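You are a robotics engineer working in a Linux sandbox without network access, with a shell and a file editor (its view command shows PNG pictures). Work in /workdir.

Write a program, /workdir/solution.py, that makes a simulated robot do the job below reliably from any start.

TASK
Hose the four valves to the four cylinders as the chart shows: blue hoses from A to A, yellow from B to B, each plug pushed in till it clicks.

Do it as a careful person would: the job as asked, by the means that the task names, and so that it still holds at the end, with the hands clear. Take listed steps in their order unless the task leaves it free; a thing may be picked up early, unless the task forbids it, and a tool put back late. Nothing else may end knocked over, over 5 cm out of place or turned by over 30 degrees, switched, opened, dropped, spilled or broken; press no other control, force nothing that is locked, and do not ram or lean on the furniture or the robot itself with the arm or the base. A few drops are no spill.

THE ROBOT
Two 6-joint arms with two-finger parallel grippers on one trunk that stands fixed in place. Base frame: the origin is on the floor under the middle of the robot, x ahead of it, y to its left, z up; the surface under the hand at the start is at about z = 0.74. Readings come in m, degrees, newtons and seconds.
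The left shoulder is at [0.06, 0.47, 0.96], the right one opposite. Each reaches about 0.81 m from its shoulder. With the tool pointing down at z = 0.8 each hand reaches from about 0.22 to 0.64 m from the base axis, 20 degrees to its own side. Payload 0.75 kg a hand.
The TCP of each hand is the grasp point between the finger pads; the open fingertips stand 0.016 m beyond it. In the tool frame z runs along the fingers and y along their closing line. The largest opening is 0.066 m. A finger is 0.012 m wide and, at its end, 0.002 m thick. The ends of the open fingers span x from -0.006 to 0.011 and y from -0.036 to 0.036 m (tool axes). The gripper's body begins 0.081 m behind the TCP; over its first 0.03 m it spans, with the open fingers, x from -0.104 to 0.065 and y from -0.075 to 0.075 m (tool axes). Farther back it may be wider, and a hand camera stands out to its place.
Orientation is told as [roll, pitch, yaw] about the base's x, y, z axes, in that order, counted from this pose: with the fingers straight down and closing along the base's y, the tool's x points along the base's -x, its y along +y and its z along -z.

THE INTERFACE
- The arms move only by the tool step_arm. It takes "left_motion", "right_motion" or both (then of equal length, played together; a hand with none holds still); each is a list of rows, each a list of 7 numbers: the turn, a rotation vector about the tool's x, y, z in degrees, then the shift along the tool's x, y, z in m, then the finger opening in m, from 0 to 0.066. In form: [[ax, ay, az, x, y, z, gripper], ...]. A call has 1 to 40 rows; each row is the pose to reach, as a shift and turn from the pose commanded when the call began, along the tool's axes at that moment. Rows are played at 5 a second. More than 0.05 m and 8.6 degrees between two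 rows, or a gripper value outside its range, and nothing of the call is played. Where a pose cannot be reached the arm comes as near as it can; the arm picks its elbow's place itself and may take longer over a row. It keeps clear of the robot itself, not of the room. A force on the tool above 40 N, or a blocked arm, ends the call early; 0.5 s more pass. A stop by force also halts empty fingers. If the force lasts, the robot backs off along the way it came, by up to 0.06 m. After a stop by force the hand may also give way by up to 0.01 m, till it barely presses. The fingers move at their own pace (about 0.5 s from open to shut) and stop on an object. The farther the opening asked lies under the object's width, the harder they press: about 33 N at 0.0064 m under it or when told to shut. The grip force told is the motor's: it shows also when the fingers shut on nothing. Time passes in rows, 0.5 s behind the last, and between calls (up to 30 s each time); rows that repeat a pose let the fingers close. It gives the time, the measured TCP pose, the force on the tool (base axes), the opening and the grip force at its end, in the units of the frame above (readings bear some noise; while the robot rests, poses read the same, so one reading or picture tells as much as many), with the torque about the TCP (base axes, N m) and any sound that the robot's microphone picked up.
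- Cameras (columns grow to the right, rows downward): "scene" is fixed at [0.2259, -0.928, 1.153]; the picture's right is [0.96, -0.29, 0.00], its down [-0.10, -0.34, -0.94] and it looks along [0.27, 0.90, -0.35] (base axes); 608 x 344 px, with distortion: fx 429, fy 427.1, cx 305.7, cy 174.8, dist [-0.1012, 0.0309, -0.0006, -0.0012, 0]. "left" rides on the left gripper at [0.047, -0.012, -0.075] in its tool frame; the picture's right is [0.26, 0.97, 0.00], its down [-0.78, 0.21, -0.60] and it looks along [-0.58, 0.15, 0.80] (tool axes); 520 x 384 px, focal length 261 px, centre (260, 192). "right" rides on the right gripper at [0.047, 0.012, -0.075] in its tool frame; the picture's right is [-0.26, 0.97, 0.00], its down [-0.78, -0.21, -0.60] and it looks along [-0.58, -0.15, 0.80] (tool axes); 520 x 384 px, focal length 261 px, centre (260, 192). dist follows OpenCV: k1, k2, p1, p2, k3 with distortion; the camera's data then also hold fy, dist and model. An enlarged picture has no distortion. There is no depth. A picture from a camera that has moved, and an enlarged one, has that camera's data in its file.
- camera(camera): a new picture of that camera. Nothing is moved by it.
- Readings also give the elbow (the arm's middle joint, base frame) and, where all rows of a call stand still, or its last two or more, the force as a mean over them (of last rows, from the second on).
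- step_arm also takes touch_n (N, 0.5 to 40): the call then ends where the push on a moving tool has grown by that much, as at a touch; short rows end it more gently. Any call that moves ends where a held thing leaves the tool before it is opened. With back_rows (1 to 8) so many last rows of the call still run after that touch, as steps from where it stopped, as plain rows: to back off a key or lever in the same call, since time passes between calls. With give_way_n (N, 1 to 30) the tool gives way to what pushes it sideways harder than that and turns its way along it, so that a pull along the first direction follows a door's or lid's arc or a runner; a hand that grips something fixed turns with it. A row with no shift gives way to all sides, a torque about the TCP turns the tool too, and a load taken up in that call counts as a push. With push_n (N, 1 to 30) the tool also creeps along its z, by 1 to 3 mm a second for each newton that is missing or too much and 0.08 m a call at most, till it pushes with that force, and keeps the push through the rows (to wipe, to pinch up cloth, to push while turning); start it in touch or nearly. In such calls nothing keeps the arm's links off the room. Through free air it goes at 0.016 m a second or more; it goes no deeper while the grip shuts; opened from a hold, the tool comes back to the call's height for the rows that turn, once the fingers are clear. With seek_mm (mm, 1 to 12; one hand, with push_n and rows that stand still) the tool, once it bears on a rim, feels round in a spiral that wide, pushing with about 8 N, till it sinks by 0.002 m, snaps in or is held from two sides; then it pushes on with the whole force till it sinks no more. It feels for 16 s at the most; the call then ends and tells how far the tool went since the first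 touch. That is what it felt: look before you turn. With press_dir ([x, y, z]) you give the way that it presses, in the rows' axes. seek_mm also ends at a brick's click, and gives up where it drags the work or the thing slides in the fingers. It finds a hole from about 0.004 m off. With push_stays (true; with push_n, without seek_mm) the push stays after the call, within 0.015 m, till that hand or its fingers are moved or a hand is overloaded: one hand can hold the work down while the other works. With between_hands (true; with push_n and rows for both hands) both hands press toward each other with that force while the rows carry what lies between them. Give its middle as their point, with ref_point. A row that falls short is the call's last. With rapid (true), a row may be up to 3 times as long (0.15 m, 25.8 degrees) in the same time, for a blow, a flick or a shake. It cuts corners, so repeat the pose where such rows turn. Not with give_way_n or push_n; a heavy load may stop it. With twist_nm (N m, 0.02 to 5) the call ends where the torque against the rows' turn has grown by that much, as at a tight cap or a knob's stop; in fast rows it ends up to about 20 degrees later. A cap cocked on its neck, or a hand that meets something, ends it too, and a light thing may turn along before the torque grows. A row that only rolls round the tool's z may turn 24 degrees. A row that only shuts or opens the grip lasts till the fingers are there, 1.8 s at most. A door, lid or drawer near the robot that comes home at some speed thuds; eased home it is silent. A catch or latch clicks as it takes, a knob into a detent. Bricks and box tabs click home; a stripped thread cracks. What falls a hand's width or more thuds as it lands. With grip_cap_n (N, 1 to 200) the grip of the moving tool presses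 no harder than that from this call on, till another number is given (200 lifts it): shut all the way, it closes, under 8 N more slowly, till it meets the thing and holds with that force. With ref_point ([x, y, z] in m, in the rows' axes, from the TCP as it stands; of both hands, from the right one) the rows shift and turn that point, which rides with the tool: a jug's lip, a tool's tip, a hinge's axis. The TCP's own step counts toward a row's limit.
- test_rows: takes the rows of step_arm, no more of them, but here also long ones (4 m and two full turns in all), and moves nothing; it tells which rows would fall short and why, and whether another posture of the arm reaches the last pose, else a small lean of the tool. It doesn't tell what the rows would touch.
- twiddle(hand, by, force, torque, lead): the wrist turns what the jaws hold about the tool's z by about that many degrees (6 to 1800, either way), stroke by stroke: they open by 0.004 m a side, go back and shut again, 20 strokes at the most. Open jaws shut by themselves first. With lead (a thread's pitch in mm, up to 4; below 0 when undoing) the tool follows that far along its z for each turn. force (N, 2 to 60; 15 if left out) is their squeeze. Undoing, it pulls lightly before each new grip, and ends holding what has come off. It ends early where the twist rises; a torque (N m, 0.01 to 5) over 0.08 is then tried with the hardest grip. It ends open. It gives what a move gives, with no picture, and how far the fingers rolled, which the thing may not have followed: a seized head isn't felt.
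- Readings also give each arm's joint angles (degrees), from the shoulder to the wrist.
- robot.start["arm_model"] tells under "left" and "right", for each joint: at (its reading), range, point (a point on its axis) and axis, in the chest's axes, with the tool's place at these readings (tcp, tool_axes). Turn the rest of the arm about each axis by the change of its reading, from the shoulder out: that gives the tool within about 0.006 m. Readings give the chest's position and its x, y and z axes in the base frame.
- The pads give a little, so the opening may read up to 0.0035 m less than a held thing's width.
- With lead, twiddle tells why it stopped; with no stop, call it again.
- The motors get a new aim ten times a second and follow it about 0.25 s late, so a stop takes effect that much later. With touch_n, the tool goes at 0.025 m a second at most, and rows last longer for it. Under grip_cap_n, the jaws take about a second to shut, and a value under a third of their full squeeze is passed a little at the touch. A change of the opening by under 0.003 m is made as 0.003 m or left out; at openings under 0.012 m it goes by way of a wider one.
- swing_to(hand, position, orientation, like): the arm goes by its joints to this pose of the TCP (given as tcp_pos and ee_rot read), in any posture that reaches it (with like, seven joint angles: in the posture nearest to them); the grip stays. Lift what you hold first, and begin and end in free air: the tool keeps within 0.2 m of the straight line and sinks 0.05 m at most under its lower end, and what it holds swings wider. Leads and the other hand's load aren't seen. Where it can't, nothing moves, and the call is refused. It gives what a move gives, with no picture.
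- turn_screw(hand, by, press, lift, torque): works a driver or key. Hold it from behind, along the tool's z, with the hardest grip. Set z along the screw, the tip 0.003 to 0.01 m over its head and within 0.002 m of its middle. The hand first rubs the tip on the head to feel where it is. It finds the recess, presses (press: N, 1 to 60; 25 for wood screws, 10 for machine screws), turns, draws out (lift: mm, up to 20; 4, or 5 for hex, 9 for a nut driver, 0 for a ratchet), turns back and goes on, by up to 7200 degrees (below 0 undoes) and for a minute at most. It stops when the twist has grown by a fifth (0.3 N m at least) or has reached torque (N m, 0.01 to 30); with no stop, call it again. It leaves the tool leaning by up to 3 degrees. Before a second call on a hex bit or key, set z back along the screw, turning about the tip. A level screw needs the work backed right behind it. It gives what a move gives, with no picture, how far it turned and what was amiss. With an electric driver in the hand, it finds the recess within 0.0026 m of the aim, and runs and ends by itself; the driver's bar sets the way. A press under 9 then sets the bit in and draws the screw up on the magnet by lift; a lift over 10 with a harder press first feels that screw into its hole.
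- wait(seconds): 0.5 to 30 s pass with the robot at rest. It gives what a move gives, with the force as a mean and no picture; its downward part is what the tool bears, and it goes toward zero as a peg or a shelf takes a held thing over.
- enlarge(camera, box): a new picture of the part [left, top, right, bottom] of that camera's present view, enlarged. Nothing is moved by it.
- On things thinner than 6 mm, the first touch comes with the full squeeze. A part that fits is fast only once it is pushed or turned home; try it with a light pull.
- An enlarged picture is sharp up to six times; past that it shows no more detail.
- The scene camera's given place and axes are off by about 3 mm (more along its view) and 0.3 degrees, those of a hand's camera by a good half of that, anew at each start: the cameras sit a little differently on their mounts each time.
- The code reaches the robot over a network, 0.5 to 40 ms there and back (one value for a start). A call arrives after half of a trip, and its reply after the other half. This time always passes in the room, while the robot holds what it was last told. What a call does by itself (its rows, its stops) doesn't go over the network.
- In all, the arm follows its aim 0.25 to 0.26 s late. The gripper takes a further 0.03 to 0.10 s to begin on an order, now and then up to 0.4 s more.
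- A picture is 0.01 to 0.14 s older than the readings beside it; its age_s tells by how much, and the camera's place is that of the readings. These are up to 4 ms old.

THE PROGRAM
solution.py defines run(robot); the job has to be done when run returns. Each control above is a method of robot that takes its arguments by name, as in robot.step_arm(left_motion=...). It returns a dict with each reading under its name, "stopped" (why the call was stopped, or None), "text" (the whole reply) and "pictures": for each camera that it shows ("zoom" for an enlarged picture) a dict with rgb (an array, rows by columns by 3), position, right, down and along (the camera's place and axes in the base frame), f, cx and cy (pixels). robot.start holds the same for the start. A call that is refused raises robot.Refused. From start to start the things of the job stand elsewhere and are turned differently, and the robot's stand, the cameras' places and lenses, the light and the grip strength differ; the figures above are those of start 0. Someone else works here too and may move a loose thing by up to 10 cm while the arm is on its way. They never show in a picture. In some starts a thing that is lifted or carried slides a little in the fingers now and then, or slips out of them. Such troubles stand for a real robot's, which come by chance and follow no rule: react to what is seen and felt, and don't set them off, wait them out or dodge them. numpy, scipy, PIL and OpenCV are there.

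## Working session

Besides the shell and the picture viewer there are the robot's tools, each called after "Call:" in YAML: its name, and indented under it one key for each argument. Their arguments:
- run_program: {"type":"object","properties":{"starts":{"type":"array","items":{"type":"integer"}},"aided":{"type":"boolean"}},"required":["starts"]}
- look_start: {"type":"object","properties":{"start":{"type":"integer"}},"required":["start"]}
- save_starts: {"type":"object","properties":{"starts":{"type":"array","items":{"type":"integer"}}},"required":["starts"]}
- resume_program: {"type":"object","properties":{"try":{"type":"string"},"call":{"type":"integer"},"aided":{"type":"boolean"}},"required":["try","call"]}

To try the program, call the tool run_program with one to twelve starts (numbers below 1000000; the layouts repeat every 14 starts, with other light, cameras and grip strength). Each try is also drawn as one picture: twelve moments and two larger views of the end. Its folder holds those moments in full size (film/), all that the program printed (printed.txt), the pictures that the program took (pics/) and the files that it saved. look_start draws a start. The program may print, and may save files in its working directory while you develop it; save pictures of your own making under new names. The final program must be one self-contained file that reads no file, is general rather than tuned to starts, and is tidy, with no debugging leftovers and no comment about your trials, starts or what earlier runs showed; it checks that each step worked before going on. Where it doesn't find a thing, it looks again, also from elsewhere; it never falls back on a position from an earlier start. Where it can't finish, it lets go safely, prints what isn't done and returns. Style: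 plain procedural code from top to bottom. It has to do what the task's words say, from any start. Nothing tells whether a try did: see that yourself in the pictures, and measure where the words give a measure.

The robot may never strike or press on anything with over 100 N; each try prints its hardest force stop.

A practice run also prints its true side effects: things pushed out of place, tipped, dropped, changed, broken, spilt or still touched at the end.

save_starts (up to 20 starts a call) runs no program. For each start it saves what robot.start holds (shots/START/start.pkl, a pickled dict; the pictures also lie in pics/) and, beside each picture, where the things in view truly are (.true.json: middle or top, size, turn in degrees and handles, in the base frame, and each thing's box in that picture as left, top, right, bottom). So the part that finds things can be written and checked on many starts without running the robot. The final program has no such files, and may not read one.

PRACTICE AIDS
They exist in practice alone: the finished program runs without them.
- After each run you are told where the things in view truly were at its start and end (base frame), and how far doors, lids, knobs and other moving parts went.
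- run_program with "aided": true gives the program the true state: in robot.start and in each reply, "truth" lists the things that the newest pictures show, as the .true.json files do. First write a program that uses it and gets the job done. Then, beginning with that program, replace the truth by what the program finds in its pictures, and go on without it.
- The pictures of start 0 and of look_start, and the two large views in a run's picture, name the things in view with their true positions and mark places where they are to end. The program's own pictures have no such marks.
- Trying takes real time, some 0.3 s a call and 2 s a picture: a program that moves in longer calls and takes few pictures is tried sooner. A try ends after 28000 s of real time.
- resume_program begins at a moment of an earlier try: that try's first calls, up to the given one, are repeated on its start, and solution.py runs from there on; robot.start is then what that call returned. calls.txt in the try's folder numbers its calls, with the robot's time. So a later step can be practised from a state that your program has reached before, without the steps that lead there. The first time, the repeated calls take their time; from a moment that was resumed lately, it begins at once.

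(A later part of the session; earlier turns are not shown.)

```bash
cd /workdir && cat src/c_plug.py src/e_steps.py
```

```text
# ---------------------------------------------------------------- plugs in pictures

# A plug is given by the middle of its coloured sleeve and its axis, which points to the steel stem.
SLEEVE_RADIUS, SLEEVE_HALF, STEM_RADIUS, STEM_END, CONE_END = np.array([6.5, 11.0, 3.0, 20.5, 20.5]) * MM
CONE_RADII = np.array([4.2, 2.5]) * MM
SLEEVE_SIDE, SLEEVE_RIM, STEEL = range(3)


def tint(rgb, colour):
    r, g, b = np.moveaxis(rgb, -1, 0)
    return b - r if colour == "blue" else np.minimum(r, 1.25 * g) - b


def colour_map(picture, colour):
    """For each pixel, from 0 to 1, how surely it has a hose's colour."""
    rgb = smooth(picture.rgb, 0.7)
    return np.clip((tint(rgb, colour) / (rgb.max(2) + 20) - 0.3) / 0.2, 0, 1)


def in_fingers(points, width):
    """Which points, in the tool frame, lie inside the fingers."""
    x, y, back = points[..., 0], np.abs(points[..., 1]) - width / 2, 16.5 * MM - points[..., 2]
    return (back > 0) & (y > -0.5 * MM) & (y < 3 * MM + 0.43 * back) & (np.abs(x - 2.5 * MM) < 5.5 * MM + 0.25 * back)


def outline(eye, centre, axis):
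    """Points, tangents, outward directions and kinds along a plug's outline as seen from the eye."""
    away = eye - centre - axis * ((eye - centre) @ axis)
    front = unit(away)
    across = np.cross(axis, front)
    rows = []
    for stations, radii, kind in (
            (np.linspace(1.5 * MM - SLEEVE_HALF, SLEEVE_HALF - 1.5 * MM, 10), [SLEEVE_RADIUS] * 10, SLEEVE_SIDE),
            (np.linspace(SLEEVE_HALF + 3 * MM, STEM_END - 1.5 * MM, 5), [STEM_RADIUS] * 5, STEEL),
            (-np.linspace(SLEEVE_HALF, CONE_END, 7)[2:-1], np.linspace(*CONE_RADII, 7)[2:-1], STEEL)):
        for station, radius, side in ((s, r, side) for s, r in zip(stations, radii) for side in (-1, 1)):
            k = min(radius / np.linalg.norm(away), 1)
            rows.append((centre + station * axis + radius * (side * np.sqrt(1 - k * k) * across + k * front),
                         axis, side * across, kind))
    for station, radius, hub, count, kind in ((SLEEVE_HALF, SLEEVE_RADIUS, STEM_RADIUS, 12, SLEEVE_RIM),
                                              (-SLEEVE_HALF, SLEEVE_RADIUS, CONE_RADII[0], 12, SLEEVE_RIM),
                                              (STEM_END, STEM_RADIUS - 0.5 * MM, 0, 4, STEEL)):
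        outward = np.sign(station) * axis
        rim = -front if (eye - centre - station * axis) @ outward > 0 else front
        for a in np.radians(np.linspace(-66, 66, count)):
            if rim is front or abs(radius * np.sin(a)) > hub + 0.3 * MM:
                rows.append((centre + station * axis + radius * (np.sin(a) * across + np.cos(a) * rim),
                             np.cos(a) * across - np.sin(a) * rim, outward, kind))
    return [np.array(column) for column in zip(*rows)]


def plug_edges(picture, layers, centre, axis, search, holder):
    """Outline points of a plug with the edges that the picture shows near them."""
    eye = picture.camera[0]
    points, tangents, outwards, kinds = outline(eye, centre, axis)
    per_metre = picture.f / np.linalg.norm(centre - eye)
    search = max(2, search * per_metre)
    pixels = project(picture, points)
    normals = unit(project(picture, points + 1e-5 * tangents) - pixels)[:, ::-1] * [1, -1]
    normals *= np.sign(((project(picture, points + 1e-5 * outwards) - pixels) * normals).sum(1))[:, None]
    steps = np.arange(-search - 1.5, search + 1.6, 0.5)
    strip = sample(layers, pixels[:, None] + steps[None, :, None] * normals[:, None])
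    drop, steps, rows = strip[:, :-4] - strip[:, 4:], steps[2:-2], np.arange(len(points))
    score = np.where((kinds == STEEL)[:, None], np.abs(drop[..., 1]), drop[..., 0])
    score /= strip[..., 2].max(1)[:, None] + 20
    best = np.clip((score * (1 - 0.5 * (steps / search) ** 2)).argmax(1), 1, len(steps) - 2)
    offsets = steps[best] + 0.5 * peak_offset(*(score[rows, best + k] for k in (-1, 0, 1)))
    shown = inside(picture, pixels, 2)
    if holder:
        p, R = holder
        sight = points[:, None] + unit(eye - points)[:, None] * np.linspace(0, 0.05, 26)[:, None]
        shown &= ~in_fingers((sight - p) @ R, 2 * SLEEVE_RADIUS).any(1)
    weights = np.clip((score[rows, best] - 0.03) / 0.08, 0, 1) * np.array([0.3, 0.4, 0.25])[kinds]
    return SimpleNamespace(picture=picture, points=points[shown], normals=normals[shown], kinds=kinds[shown],
                           goals=(pixels + normals * offsets[:, None])[shown], weights=weights[shown],
                           search=search, noise=max(0.5, 0.12 * MM * per_metre))


def fit_plug(pictures, colour, centre, axis, prior, holder=None, searches=(2, 1.4, 1, 0.7, 0.5)):
    """Fits a plug to its outline in pictures. prior(centre, axis) gives further misses, in spreads.

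    Also gives the share of the outline that fits."""
    def moved(x):
        R = rot(x[3:] @ hinges)
        return centre + x[:3] * MM, R @ axis, R

    def misses(x):
        c, a, R = moved(x)
        return np.concatenate([((project(e.picture, c + (e.points - centre) @ R.T) - e.goals) * e.normals).sum(1)
                               / e.noise for e in edges] + [prior(c, a)])

    blurred = [smooth(picture.rgb, 0.8) for picture in pictures]
    layers = [np.dstack([tint(rgb, colour), rgb.mean(2), rgb.max(2)]) for rgb in blurred]
    for search in searches:
        edges = [plug_edges(picture, layer, centre, axis, search * MM, holder)
                 for picture, layer in zip(pictures, layers)]
        clear = np.concatenate([e.weights for e in edges])
        width = np.concatenate([np.full(len(e.points), e.search / e.noise) for e in edges])
        hinges, x = np.linalg.svd(axis[None])[2][1:], np.zeros(5)
        for spread in (0.7, 0.7, 0.4, 0.4):
            miss = misses(x)
            J = np.stack([(misses(x + d) - miss) / 1e-3 for d in 1e-3 * np.eye(5)], 1)
            weights = np.ones(len(miss))
            weights[:len(clear)] = clear / (1 + (miss[:len(clear)] / (width * spread)) ** 2) ** 2
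            x -= np.linalg.solve(J.T @ (J * weights[:, None]) + 1e-4 * np.eye(5), J.T @ (weights * miss))
        centre, axis, _ = moved(x)
    fitting = (np.abs(miss[:len(clear)]) < 2.5) & (clear > 0.03)
    job.edges = edges  #DEV
    return centre, axis, fitting.sum() / max(len(fitting), 20)


def silhouette(picture, centre, axis, start, end, radius):
    across = unit(np.cross(axis, centre - picture.camera[0]))
    a = np.arange(16)[:, None] * np.pi / 8
    ring = radius * (np.cos(a) * across + np.sin(a) * np.cross(axis, across))
    ends = np.r_[centre + start * axis + ring, centre + end * axis + ring]
    return cv2.convexHull(project(picture, ends).astype(np.float32))[:, 0]


def spot_plug(picture, colour, centre, axis, radius, turns=(0,), scales=(1,)):
    """The best match of a plug's silhouette within a radius of where it is expected: score, centre, axis."""
    eye, look = picture.camera
    depth = (centre - eye) @ look[:, 2]
    shrink = min(1, depth / picture.f / MM)
    found = cv2.resize(colour_map(picture, colour), None, fx=shrink, fy=shrink, interpolation=cv2.INTER_AREA)
    expected = project(picture, centre)
    pixels = (np.dstack(np.meshgrid(*map(np.arange, found.shape[::-1]))) + 0.5) / shrink
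    off = np.linalg.norm(pixels - expected, axis=2) * depth / (radius * picture.f)
    best = (-np.inf, centre, axis)
    for scale, angle in itertools.product(scales, turns):
        c, a, half = eye + (centre - eye) * scale, rot(unit(centre - eye) * angle) @ axis, int(45 / min(scale, 1))
        masks = []
        for part in np.array([(-11, 11, 6.5), (-13.5, 13.5, 9), (-20, 20, 3), (-28, -22, 2)]) * MM:
            masks.append(np.zeros((2 * half + 1,) * 2, np.uint8))
            corners = (silhouette(picture, c, a, *part) - expected) * shrink + half
            cv2.fillConvexPoly(masks[-1], np.int32(corners * 16), 255, cv2.LINE_AA, 4)
        sleeve, halo, steel, hose = np.float32(masks)
        parts = sleeve, np.maximum(halo - sleeve, 0), np.maximum(steel - sleeve, 0), hose
        template = sum(weight * part / max(part.sum(), 255) for weight, part in zip((1, -0.7, -0.3, 0.15), parts))
        score = cv2.filter2D(found, -1, template, borderType=cv2.BORDER_CONSTANT)
        score = np.where(off < 1, score - 0.1 * off ** 2, -9)
        at = np.unravel_index(score.argmax(), score.shape)
        if score[at] > best[0]:
            best = score[at], eye + rays(picture, pixels[at][None])[0] * depth * scale, a
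    return best


def lying(centre, axis):
    """The prior for a plug that lies on the table."""
    return np.array([(centre[2] - on_plate(0, 0, 0)[2] - SLEEVE_RADIUS) / (0.7 * MM), axis[2] / 0.03])


def tail_lead(picture, found, centre, axis):
    """How much more the hose's colour runs on behind a plug than in front of it."""
    along, across = np.meshgrid(np.arange(22, 42) * MM, np.arange(-2, 3) * MM)
    sideways = unit(np.cross(axis, centre - picture.camera[0]))
    behind, ahead = (sample(found, project(picture, centre + way * along[..., None] * axis
                                           + across[..., None] * sideways)).max(0).mean() for way in (-1, 1))
    return behind - ahead


def plugs_on_table(picture, colour):
    """The plugs that lie on the table, each with how much hose lies where the fingers would come down."""
    xs, ys = np.arange(0.1, 0.95, MM), np.arange(-0.7, 0.7, MM)
    ground = np.stack(np.meshgrid(xs, ys, [on_plate(0, 0, 0)[2] + SLEEVE_RADIUS], indexing="ij"), -1)[:, :, 0]
    pixels, local = project(picture, ground), (ground - job.plate[0]) @ job.plate[1] / MM
    free = (np.abs(local[..., 1]) > PLATE_HALF_WIDTH - 25) | (local[..., 0] < 0) | (local[..., 0] > PLATE_LENGTH)
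    found = colour_map(picture, colour)
    thick = cv2.blur(sample(found, pixels) * inside(picture, pixels) * free, (9, 9))
    _, _, stats, middles = cv2.connectedComponentsWithStats(np.uint8(thick > 0.85))
    plugs = []
    for j, i in np.rint(middles[1:][stats[1:, 4] >= 15]).astype(int):
        score, centre, axis = spot_plug(picture, colour, ground[i, j], level(0), 0.008, range(0, 180, 15))
        sight = centre - picture.camera[0]
        centre, axis, _ = fit_plug([picture], colour, centre, unit(axis - sight * axis[2] / sight[2]), lying)
        lead = tail_lead(picture, found, centre, axis)
        centre, axis, share = fit_plug([picture], colour, centre, axis if lead > 0 else -axis, lying)
        if 0: print('  plug', np.round(centre, 3), round(azimuth_of(axis)), round(score, 2), round(share, 2), round(lead, 2))  #DEV
        if score > 0.5 and share > 0.5 and abs(lead) > 0.15:
            along, across = np.meshgrid(np.arange(-22, 9) * MM, np.r_[-22:-9, 10:23] * MM)
            beside = centre + along[..., None] * axis + across[..., None] * np.cross(UP, axis)
            clutter = sample(found, project(picture, beside)).mean() + 0.2 * max(0, 0.7 - abs(lead))
            plugs.append(SimpleNamespace(centre=centre, axis=axis, clutter=clutter))
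    return plugs


# ---------------------------------------------------------------- getting ready

# Outer points of the gripper in the tool frame: fingertips, bar, camera and the bracket opposite it.
HULL = np.array([(x, s * y, z) for s in (-1, 1) for x, y, z in (
    (2, 36, 16), (30, 75, -81), (-30, 75, -81), (66, 25, -72), (-104, 21, -98), (-104, 21, -140))]) * MM
EASY = np.array([50, 10, 80, 0, 60, 0])


def comfortable(hand, p, R, near=EASY):
    """A posture for this pose that keeps off the arm's full stretch and the wrist's dead point, or None."""
    found = [q for q in postures(hand, p, R) if q[2] > 30 and abs(q[4]) > 12]
    return nearest(found, near) if found else None


def off_platform(p, R):
    """Whether the gripper keeps clear of the platform that the robot's arms stand on."""
    hull = p + HULL @ R.T
    return np.all((hull[:, 0] > 0.182) | (hull[:, 2] > 0.85))


def parked(hand):
    p = np.array([0.33, 0.28 * SIDE[hand], 1.04])
    return comfortable(hand, p, slanted(-UP, level(heading(hand, p)), 15))


def viewpoints(hand, target, count):
    """Postures, as unlike each other as can be, from which the hand's camera sees the target."""
    found = []
    for swing, slant, roll, distance in itertools.product((0, -30, 30), (15, 0, 30, -15), (0, -40, 40, -80, 80),
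                                                          (0.33, 0.28)):
        R = slanted(-UP, level(heading(hand, target) + swing), slant) @ rot_z(roll)
        p = aimed(hand, R, target, distance)
        q, hull = comfortable(hand, p, R), p + HULL @ R.T
        if q is not None and hull[:, 2].min() > TABLE + 0.13 and hull[:, 0].max() < target[0] + 0.12:
            found.append(q)
    chosen = found[:1]
    while len(chosen) < min(count, len(found)):
        chosen.append(max(found, key=lambda q: min(np.linalg.norm((q - c) * [2, 2, 2, 2, 2, 0.7]) for c in chosen)))
    return chosen


def find_plate():
    """Finds the plate and calibrates both arms on it."""
    travel({hand: [parked(hand)] for hand in HANDS})
    for hand in HANDS:
        for x, y in ((0.43, 0), (0.4, 0.12), (0.4, -0.12), (0.52, 0), (0.33, 0)):
            target = on_plate(*PLATE_MIDDLE / MM) if job.plate else np.array([x, y, TABLE + 0.04])
            views = viewpoints(hand, target, 1)
            if views and travel({hand: views}) and note_plate(hand, shoot(hand), rough=True):
                calibrate()
                break
        else:
            return False
        left_over = viewpoints(hand, on_plate(*PLATE_MIDDLE / MM), 7)[1:]
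        while left_over:
            left_over.sort(key=lambda q: np.abs(q - joints(hand)).max())
            travel({hand: [left_over.pop(0)]})
            picture = shoot(hand)
            if note_plate(hand, picture) or note_plate(hand, picture, rough=True):
                calibrate()
        travel({hand: [parked(hand)]})
    return all(sum(view[0] == hand for view in job.views) >= 4 for hand in HANDS)
```

```bash
cd /workdir && cat src/f_job.py dev_tail.py sim.py; tail -80 runs/014_start13/solution.py
```

```text
# ---------------------------------------------------------------- taking the plugs

SLANT = 48
FINGERTIP = np.array([7, 0, 16]) * MM
AJAR = 0.028


def held_at(slant, deeper=0.0):
    """A plug's middle and axis in the tool frame when it is held at this slant."""
    axis = rot_y(slant)[:, 2]
    return FINGERTIP - 5 * MM * axis + deeper * rot_y(slant)[:, 0], axis


def around(centre, axis, spreads, lean):
    """A prior that keeps a plug near a place (spread in mm) and a direction (spread in degrees)."""
    return lambda c, a: np.r_[(c - centre) / MM / spreads, np.degrees(a - axis) / lean]


def pick_pose(hand, plug):
    R = slanted(level(azimuth_of(plug.axis)), -UP, SLANT)
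    return plug.centre - R @ held_at(SLANT, -1.5 * MM)[0], R


def survey(hand, colour):
    R = slanted(level(-90 * SIDE[hand]), -UP, SLANT)
    travel({hand: [comfortable(hand, aimed(hand, R, on_plate(150, 260 * SIDE[hand], 6), 0.3, (0, -100)), R)]})
    return plugs_on_table(shoot(hand), colour)


def pick(hand, colour, plug):
    p, R = pick_pose(hand, plug)
    travel({hand: [reach(hand, p + 0.1 * UP, R), reach(hand, p + 0.04 * UP, R)]})
    picture = close_up(hand, plug.centre, 0.04)
    score, centre, axis = spot_plug(picture, colour, plug.centre, plug.axis, 0.012, (-10, 0, 10))
    centre, axis, share = fit_plug([picture], colour, centre, axis, lying)
    log('pick', hand, [picture], colour, centre, axis)  #DEV
    print('close', round(score, 2), round(share, 2), np.round((centre - plug.centre) * 1000, 1), axis)  #DEV
    plug.centre, plug.axis = centre, axis
    p, R = pick_pose(hand, plug)
    job.arm[hand].opening = AJAR
    settle(hand, p + 0.018 * UP, R, -UP)
    glide(hand, p, R)
    print('at plug', np.round((pose(hand)[0] - p) * 1000, 1))  #DEV
    p, R = pose(hand)
    job.arm[hand].plug = R.T @ (centre - p) * [1, 0, 1], unit(R.T @ axis * [1, 0, 1])
    grip(hand, 0)
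    print('opening', opening(hand), job.arm[hand].plug)  #DEV
    glide(hand, p + 0.1 * UP, R, 0.015)


def plug_of(hand):
    p, R = pose(hand)
    return p + R @ job.arm[hand].plug[0], R @ job.arm[hand].plug[1]


def measure_held(hand, colour, watcher=None):
    p, R = pose(hand)
    centre, axis = plug_of(hand)
    pictures = [close_up(h, centre, 0.03) for h in (hand, watcher) if h]

    def prior(c, a):
        return np.r_[(c - centre) @ R / MM / [3, 0.8, 3], np.degrees(a - axis) @ R / [3, 0.8, 3]]

    c, a, share = fit_plug(pictures, colour, centre, axis, prior, (p, R), (3, 2, 1.4, 1, 0.7, 0.5))
    log('held', hand, pictures, colour, c, a)  #DEV
    job.arm[hand].plug = R.T @ (c - p), R.T @ a
    print('held', hand, round(share, 2), np.round((c - centre) @ R * 1000, 1), np.round(np.degrees(a - axis) @ R, 1))  #DEV


def dangle(hand):
    site = np.array([0.33, 0.08 * SIDE[hand], TABLE + 0.23])
    axis = level(heading(hand, site) - 15 * SIDE[hand])
    R = slanted(axis, -UP, 40)
    over = site + 0.05 * axis + 0.28 * UP
    aside = over + [0.03, 0.17 * SIDE[hand], -0.03]
    near = joints(hand)
    route = [reach(hand, aside, R, near), reach(hand, over, R, near)]
    other = OTHER[hand]
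    R = slanted(-UP, level(heading(other, site)), SLANT)
    travel({hand: route, other: [comfortable(other, site - 0.09 * level(heading(other, site)), R)]}, step=0.02)
    return site


def catch(hand, colour, site):
    job.reply = job.robot.wait(seconds=2)
    last = None
    for k in range(6):
        picture = close_up(hand, site, 0.08 if last is None else 0.035)
        score, centre, axis = spot_plug(picture, colour, site, -UP, 0.08 if last is None else 0.03, (0,), (0.75, 0.87, 1, 1.15, 1.3) if last is None else (0.93, 1, 1.07))
        centre, axis, share = fit_plug([picture], colour, centre, axis, around(centre, -UP, 20, 3))
        log('hang', hand, [picture], colour, centre, axis)  #DEV
        print('hang', job.reply['time_s'], round(score, 2), round(share, 2), np.round((centre - site) * 1000, 1), axis)  #DEV
        site = centre
        if last is not None and k > 1 and np.linalg.norm(centre - last) < 0.002:
            break
        last = centre
        job.reply = job.robot.wait(seconds=0.5)
    along = level(heading(hand, site))
    R = slanted(-UP, along, SLANT)
    p = centre - R @ held_at(SLANT, 1.5 * MM)[0]
    settle(hand, p - 0.03 * along, R, along)
    picture = close_up(hand, centre, 0.03)
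    centre, axis, share = fit_plug([picture], colour, centre, axis, around(centre, -UP, 5, 3), None, (4, 3, 2, 1.4, 1, 0.7, 0.5))
    log('hang', hand, [picture], colour, centre, axis)  #DEV
    print('near', round(share, 2), np.round((centre - site) * 1000, 1), axis)  #DEV
    p = centre - R @ held_at(SLANT, 1.5 * MM)[0]
    job.arm[hand].opening = AJAR
    glide(hand, p, R)
    print('at plug', np.round((pose(hand)[0] - p) * 1000, 1))  #DEV
    peek(centre + 0.07 * UP, 0.13)  #DEV
    p, R = pose(hand)
    job.arm[hand].plug = R.T @ (centre - p) * [1, 0, 1], unit(R.T @ axis * [1, 0, 1])
    grip(hand, 0)
    print('opening', opening(hand), job.arm[hand].plug)  #DEV


def upright(hand, tip, azimuth):
    """The tool pose that holds its plug upright with the stem's end at `tip`."""
    centre, axis = job.arm[hand].plug
    R = slanted(-UP, level(azimuth), 90) @ slanted(axis, UP, 90).T
    return tip - R @ (centre + STEM_END * axis), R


def insert(hand, colour, port, azimuth, watcher):
    settle(hand, *upright(hand, port + 0.008 * UP, azimuth), -UP)
    measure_held(hand, colour, watcher)
    settle(hand, *upright(hand, port + 0.005 * UP, azimuth), -UP)
    glide(hand, *upright(hand, port - 0.002 * UP, azimuth))
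    c, a = plug_of(hand); print('tip', np.round((c + STEM_END * a - port) * 1000, 1), a)  #DEV
    play({hand: [job.arm[hand].command] * 3}, push_n=28, seek_mm=4, press_dir=(pose(hand)[1].T @ -UP).tolist())
    c, a = plug_of(hand); print('tip', np.round((c + STEM_END * a - port) * 1000, 1), a, job.reply['time_s'], job.reply[hand + '_force'])  #DEV
    print([l for l in job.reply['text'].split('\n') if not l.startswith(('left', 'right', 'chest', 'time'))], [k for k in job.reply if not k.startswith(('left', 'right', 'chest', 'time'))])  #DEV
    job.arm[hand].command = joints(hand)
    log('in', hand, [close_up(h, port + 0.012 * UP, 0.03) for h in (hand, watcher)], colour, c, a)  #DEV
    grip(hand, AJAR)
    p, R = pose(hand)
    glide(hand, p - 0.04 * R[:, 2] + 0.02 * UP, R, 0.015)


import pickle, time, os
np.set_printoptions(precision=4, suppress=True, linewidth=160)
LOG=[]
def save(name):
    pickle.dump({k: v for k, v in vars(job).items() if k not in ('robot', 'reply', 'edges')}, open(name, 'wb'))
def restore(robot,name):
    vars(job).update(pickle.load(open(name,'rb'))); job.robot=robot; job.reply=robot.start
def log(kind,hand,pictures,colour,c,a):
    LOG.append(dict(kind=kind,hand=hand,pictures=pictures,colour=colour,c=c,a=a,pose=pose(hand),t=job.reply['time_s'],plate=job.plate,plug=getattr(job.arm[hand],'plug',None)))
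    pickle.dump(LOG[-1],open('log_%03d.pkl'%len(LOG),'wb'))
def peek(P,half):
    pic=job.scene; d=np.asarray(P)-pic['position']; z=d@pic['along']; u=np.array([pic['cx']+pic['f']*(d@pic['right'])/z,pic['cy']+pic['f']*(d@pic['down'])/z]); s=half*pic['f']/z
    try: job.robot.enlarge(camera='scene',box=[int(b) for b in (max(0,u[0]-s*1.77),max(0,u[1]-s),min(608,u[0]+s*1.77),min(344,u[1]+s))])
    except Exception as e: print('peek',e)
from lib import *
import pickle
np.set_printoptions(precision=4,suppress=True,linewidth=160)
def offline(s=0,plate=None):
    class R: pass
    r=R(); r.start=pickle.load(open(f'/workdir/shots/{s}/start.pkl','rb')); begin(r)
    if plate is not None: job.plate=(np.array([*plate,TABLE]),np.eye(3))
LAY=[(.355,-.05),(.255,-.05),(.305,0),(.305,-.1),(.255,-.1),(.355,0),(.305,0),(.255,-.05),(.305,-.05),(.255,.05),(.255,.05),(.255,.05),(.355,-.1),(.305,-.05)]
from PIL import Image
def draw_fit(e,c,a,size=300,half=0.028):
    pic=e.picture; u0=project(pic,c); s=size/2/(half*pic.f/np.linalg.norm(c-pic.camera[0]))
    A=np.array([[s,0,size/2-s*(u0[0]-.5)],[0,s,size/2-s*(u0[1]-.5)]]); im=cv2.warpAffine(pic.rgb,A,(size,size),flags=cv2.INTER_CUBIC)
    im=np.uint8(255*(im/255.)**0.7)
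    for u in project(pic,outline(pic.camera[0],c,a)[0]): cv2.circle(im,np.int32((u-u0)*s+size/2),1,(255,0,0),-1)
    for u,w in zip(e.goals,e.weights):
        if w>0.03: cv2.circle(im,np.int32((u-u0)*s+size/2),1,(0,255,0),-1)
    return im
def sheet(ims,cols,out='/workdir/m.png'):
    h=max(i.shape[0] for i in ims); w=max(i.shape[1] for i in ims); W=np.zeros((h*((len(ims)+cols-1)//cols),w*cols,3),np.uint8)
    for k,i in enumerate(ims): W[k//cols*h:k//cols*h+i.shape[0],k%cols*w:k%cols*w+i.shape[1]]=i
    Image.fromarray(W).save(out)
    job.arm[hand].opening = AJAR
    glide(hand, p, R)
    print('at plug', np.round((pose(hand)[0] - p) * 1000, 1))  #DEV
    peek(centre + 0.07 * UP, 0.13)  #DEV
    p, R = pose(hand)
    job.arm[hand].plug = R.T @ (centre - p) * [1, 0, 1], unit(R.T @ axis * [1, 0, 1])
    grip(hand, 0)
    print('opening', opening(hand), job.arm[hand].plug)  #DEV


def upright(hand, tip, azimuth):
    """The tool pose that holds its plug upright with the stem's end at `tip`."""
    centre, axis = job.arm[hand].plug
    R = slanted(-UP, level(azimuth), 90) @ slanted(axis, UP, 90).T
    return tip - R @ (centre + STEM_END * axis), R


def insert(hand, colour, port, azimuth, watcher):
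    settle(hand, *upright(hand, port + 0.008 * UP, azimuth), -UP)
    measure_held(hand, colour, watcher)
    settle(hand, *upright(hand, port + 0.005 * UP, azimuth), -UP)
    glide(hand, *upright(hand, port - 0.002 * UP, azimuth))
    c, a = plug_of(hand); print('tip', np.round((c + STEM_END * a - port) * 1000, 1), a)  #DEV
    play({hand: [job.arm[hand].command] * 3}, push_n=28, seek_mm=4, press_dir=(pose(hand)[1].T @ -UP).tolist())
    c, a = plug_of(hand); print('tip', np.round((c + STEM_END * a - port) * 1000, 1), a, job.reply['time_s'], job.reply[hand + '_force'])  #DEV
    print([l for l in job.reply['text'].split('\n') if not l.startswith(('left', 'right', 'chest', 'time'))], [k for k in job.reply if not k.startswith(('left', 'right', 'chest', 'time'))])  #DEV
    job.arm[hand].command = joints(hand)
    log('in', hand, [close_up(h, port + 0.012 * UP, 0.03) for h in (hand, watcher)], colour, c, a)  #DEV
    grip(hand, AJAR)
    p, R = pose(hand)
    glide(hand, p - 0.04 * R[:, 2] + 0.02 * UP, R, 0.015)


import pickle, time, os
np.set_printoptions(precision=4, suppress=True, linewidth=160)
LOG=[]
def save(name):
    pickle.dump({k: v for k, v in vars(job).items() if k not in ('robot', 'reply', 'edges')}, open(name, 'wb'))
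def restore(robot,name):
    vars(job).update(pickle.load(open(name,'rb'))); job.robot=robot; job.reply=robot.start
def log(kind,hand,pictures,colour,c,a):
    LOG.append(dict(kind=kind,hand=hand,pictures=pictures,colour=colour,c=c,a=a,pose=pose(hand),t=job.reply['time_s'],plate=job.plate,plug=getattr(job.arm[hand],'plug',None)))
    pickle.dump(LOG[-1],open('log_%03d.pkl'%len(LOG),'wb'))
def peek(P,half):
    pic=job.scene; d=np.asarray(P)-pic['position']; z=d@pic['along']; u=np.array([pic['cx']+pic['f']*(d@pic['right'])/z,pic['cy']+pic['f']*(d@pic['down'])/z]); s=half*pic['f']/z
    try: job.robot.enlarge(camera='scene',box=[int(b) for b in (max(0,u[0]-s*1.77),max(0,u[1]-s),min(608,u[0]+s*1.77),min(344,u[1]+s))])
    except Exception as e: print('peek',e)
def portof(n):
    if n[0].isdigit(): return on_plate(VALVE_X[n[1]],VALVE_Y[int(n[0])-1],VALVE_TOP)
    return on_plate(CYLINDER_X[n[1]],CYLINDER_Y['SHJP'.index(n[0])],CYLINDER_TOP)
def easy(h,p,R): return reach(h,p,R,EASY)
def hose(colour,ends):
    X='left' if colour=='blue' else 'right'; Y=OTHER[X]
    job.arm[X].opening=job.arm[Y].opening=WIDE_OPEN
    plugs=[p for p in survey(X,colour) if reach(X,*pick_pose(X,p)) is not None and off_platform(*pick_pose(X,p))]
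    pick(X,colour,min(plugs,key=lambda p:p.clutter+0.05*p.centre[0]))
    site=dangle(X); catch(Y,colour,site)
    c=plug_of(Y)[0]
    mid=c+0.15*level(heading(X,c)+180)+0.05*UP
    q=easy(X,*upright(X,mid,heading(X,mid))); print('mid',q,joints(X))
    p,R=pose(X)
    travel({X:[reach(X,p-0.06*UP+0.04*level(heading(X,c)+180),R),q]})
    peek(c+0.05*UP,0.16)
    (h1,n1),(h2,n2)=ends; P1,P2=portof(n1),portof(n2); a1,a2=heading(h1,P1),heading(h2,P2)
    W=P1-0.15*level(heading(h2,P1))+0.06*UP
    travel({h1:[easy(h1,*upright(h1,P1+0.12*UP,a1)),easy(h1,*upright(h1,P1+0.03*UP,a1))],
            h2:[easy(h2,*upright(h2,W+0.08*UP,heading(h2,P1))),easy(h2,*upright(h2,W,heading(h2,P1)))]})
    peek(on_plate(130,0,100),0.16); print(joints(h1),joints(h2))
    insert(h1,colour,P1,a1,h2)
    W=P2-0.17*level(heading(h1,P2))+0.08*UP; job.arm[h1].opening=WIDE_OPEN
    travel({h1:[easy(h1,W,slanted(-UP,level(heading(h1,P2)),SLANT))]})
    travel({h2:[easy(h2,*upright(h2,P2+0.06*UP,a2)),easy(h2,*upright(h2,P2+0.03*UP,a2))]}); print(joints(h1),joints(h2))
    insert(h2,colour,P2,a2,h1)
    travel({h:[parked(h)] for h in HANDS})
    peek(on_plate(130,0,100),0.14)
def run(robot):
    begin(robot); job.scene={k:v for k,v in robot.start['pictures']['scene'].items() if k!='rgb'}
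    find_plate(); save('state.pkl')
    hose('blue',[('left','HA'),('right','1A')])
    hose('yellow',[('right','JB'),('left','4B')])
```

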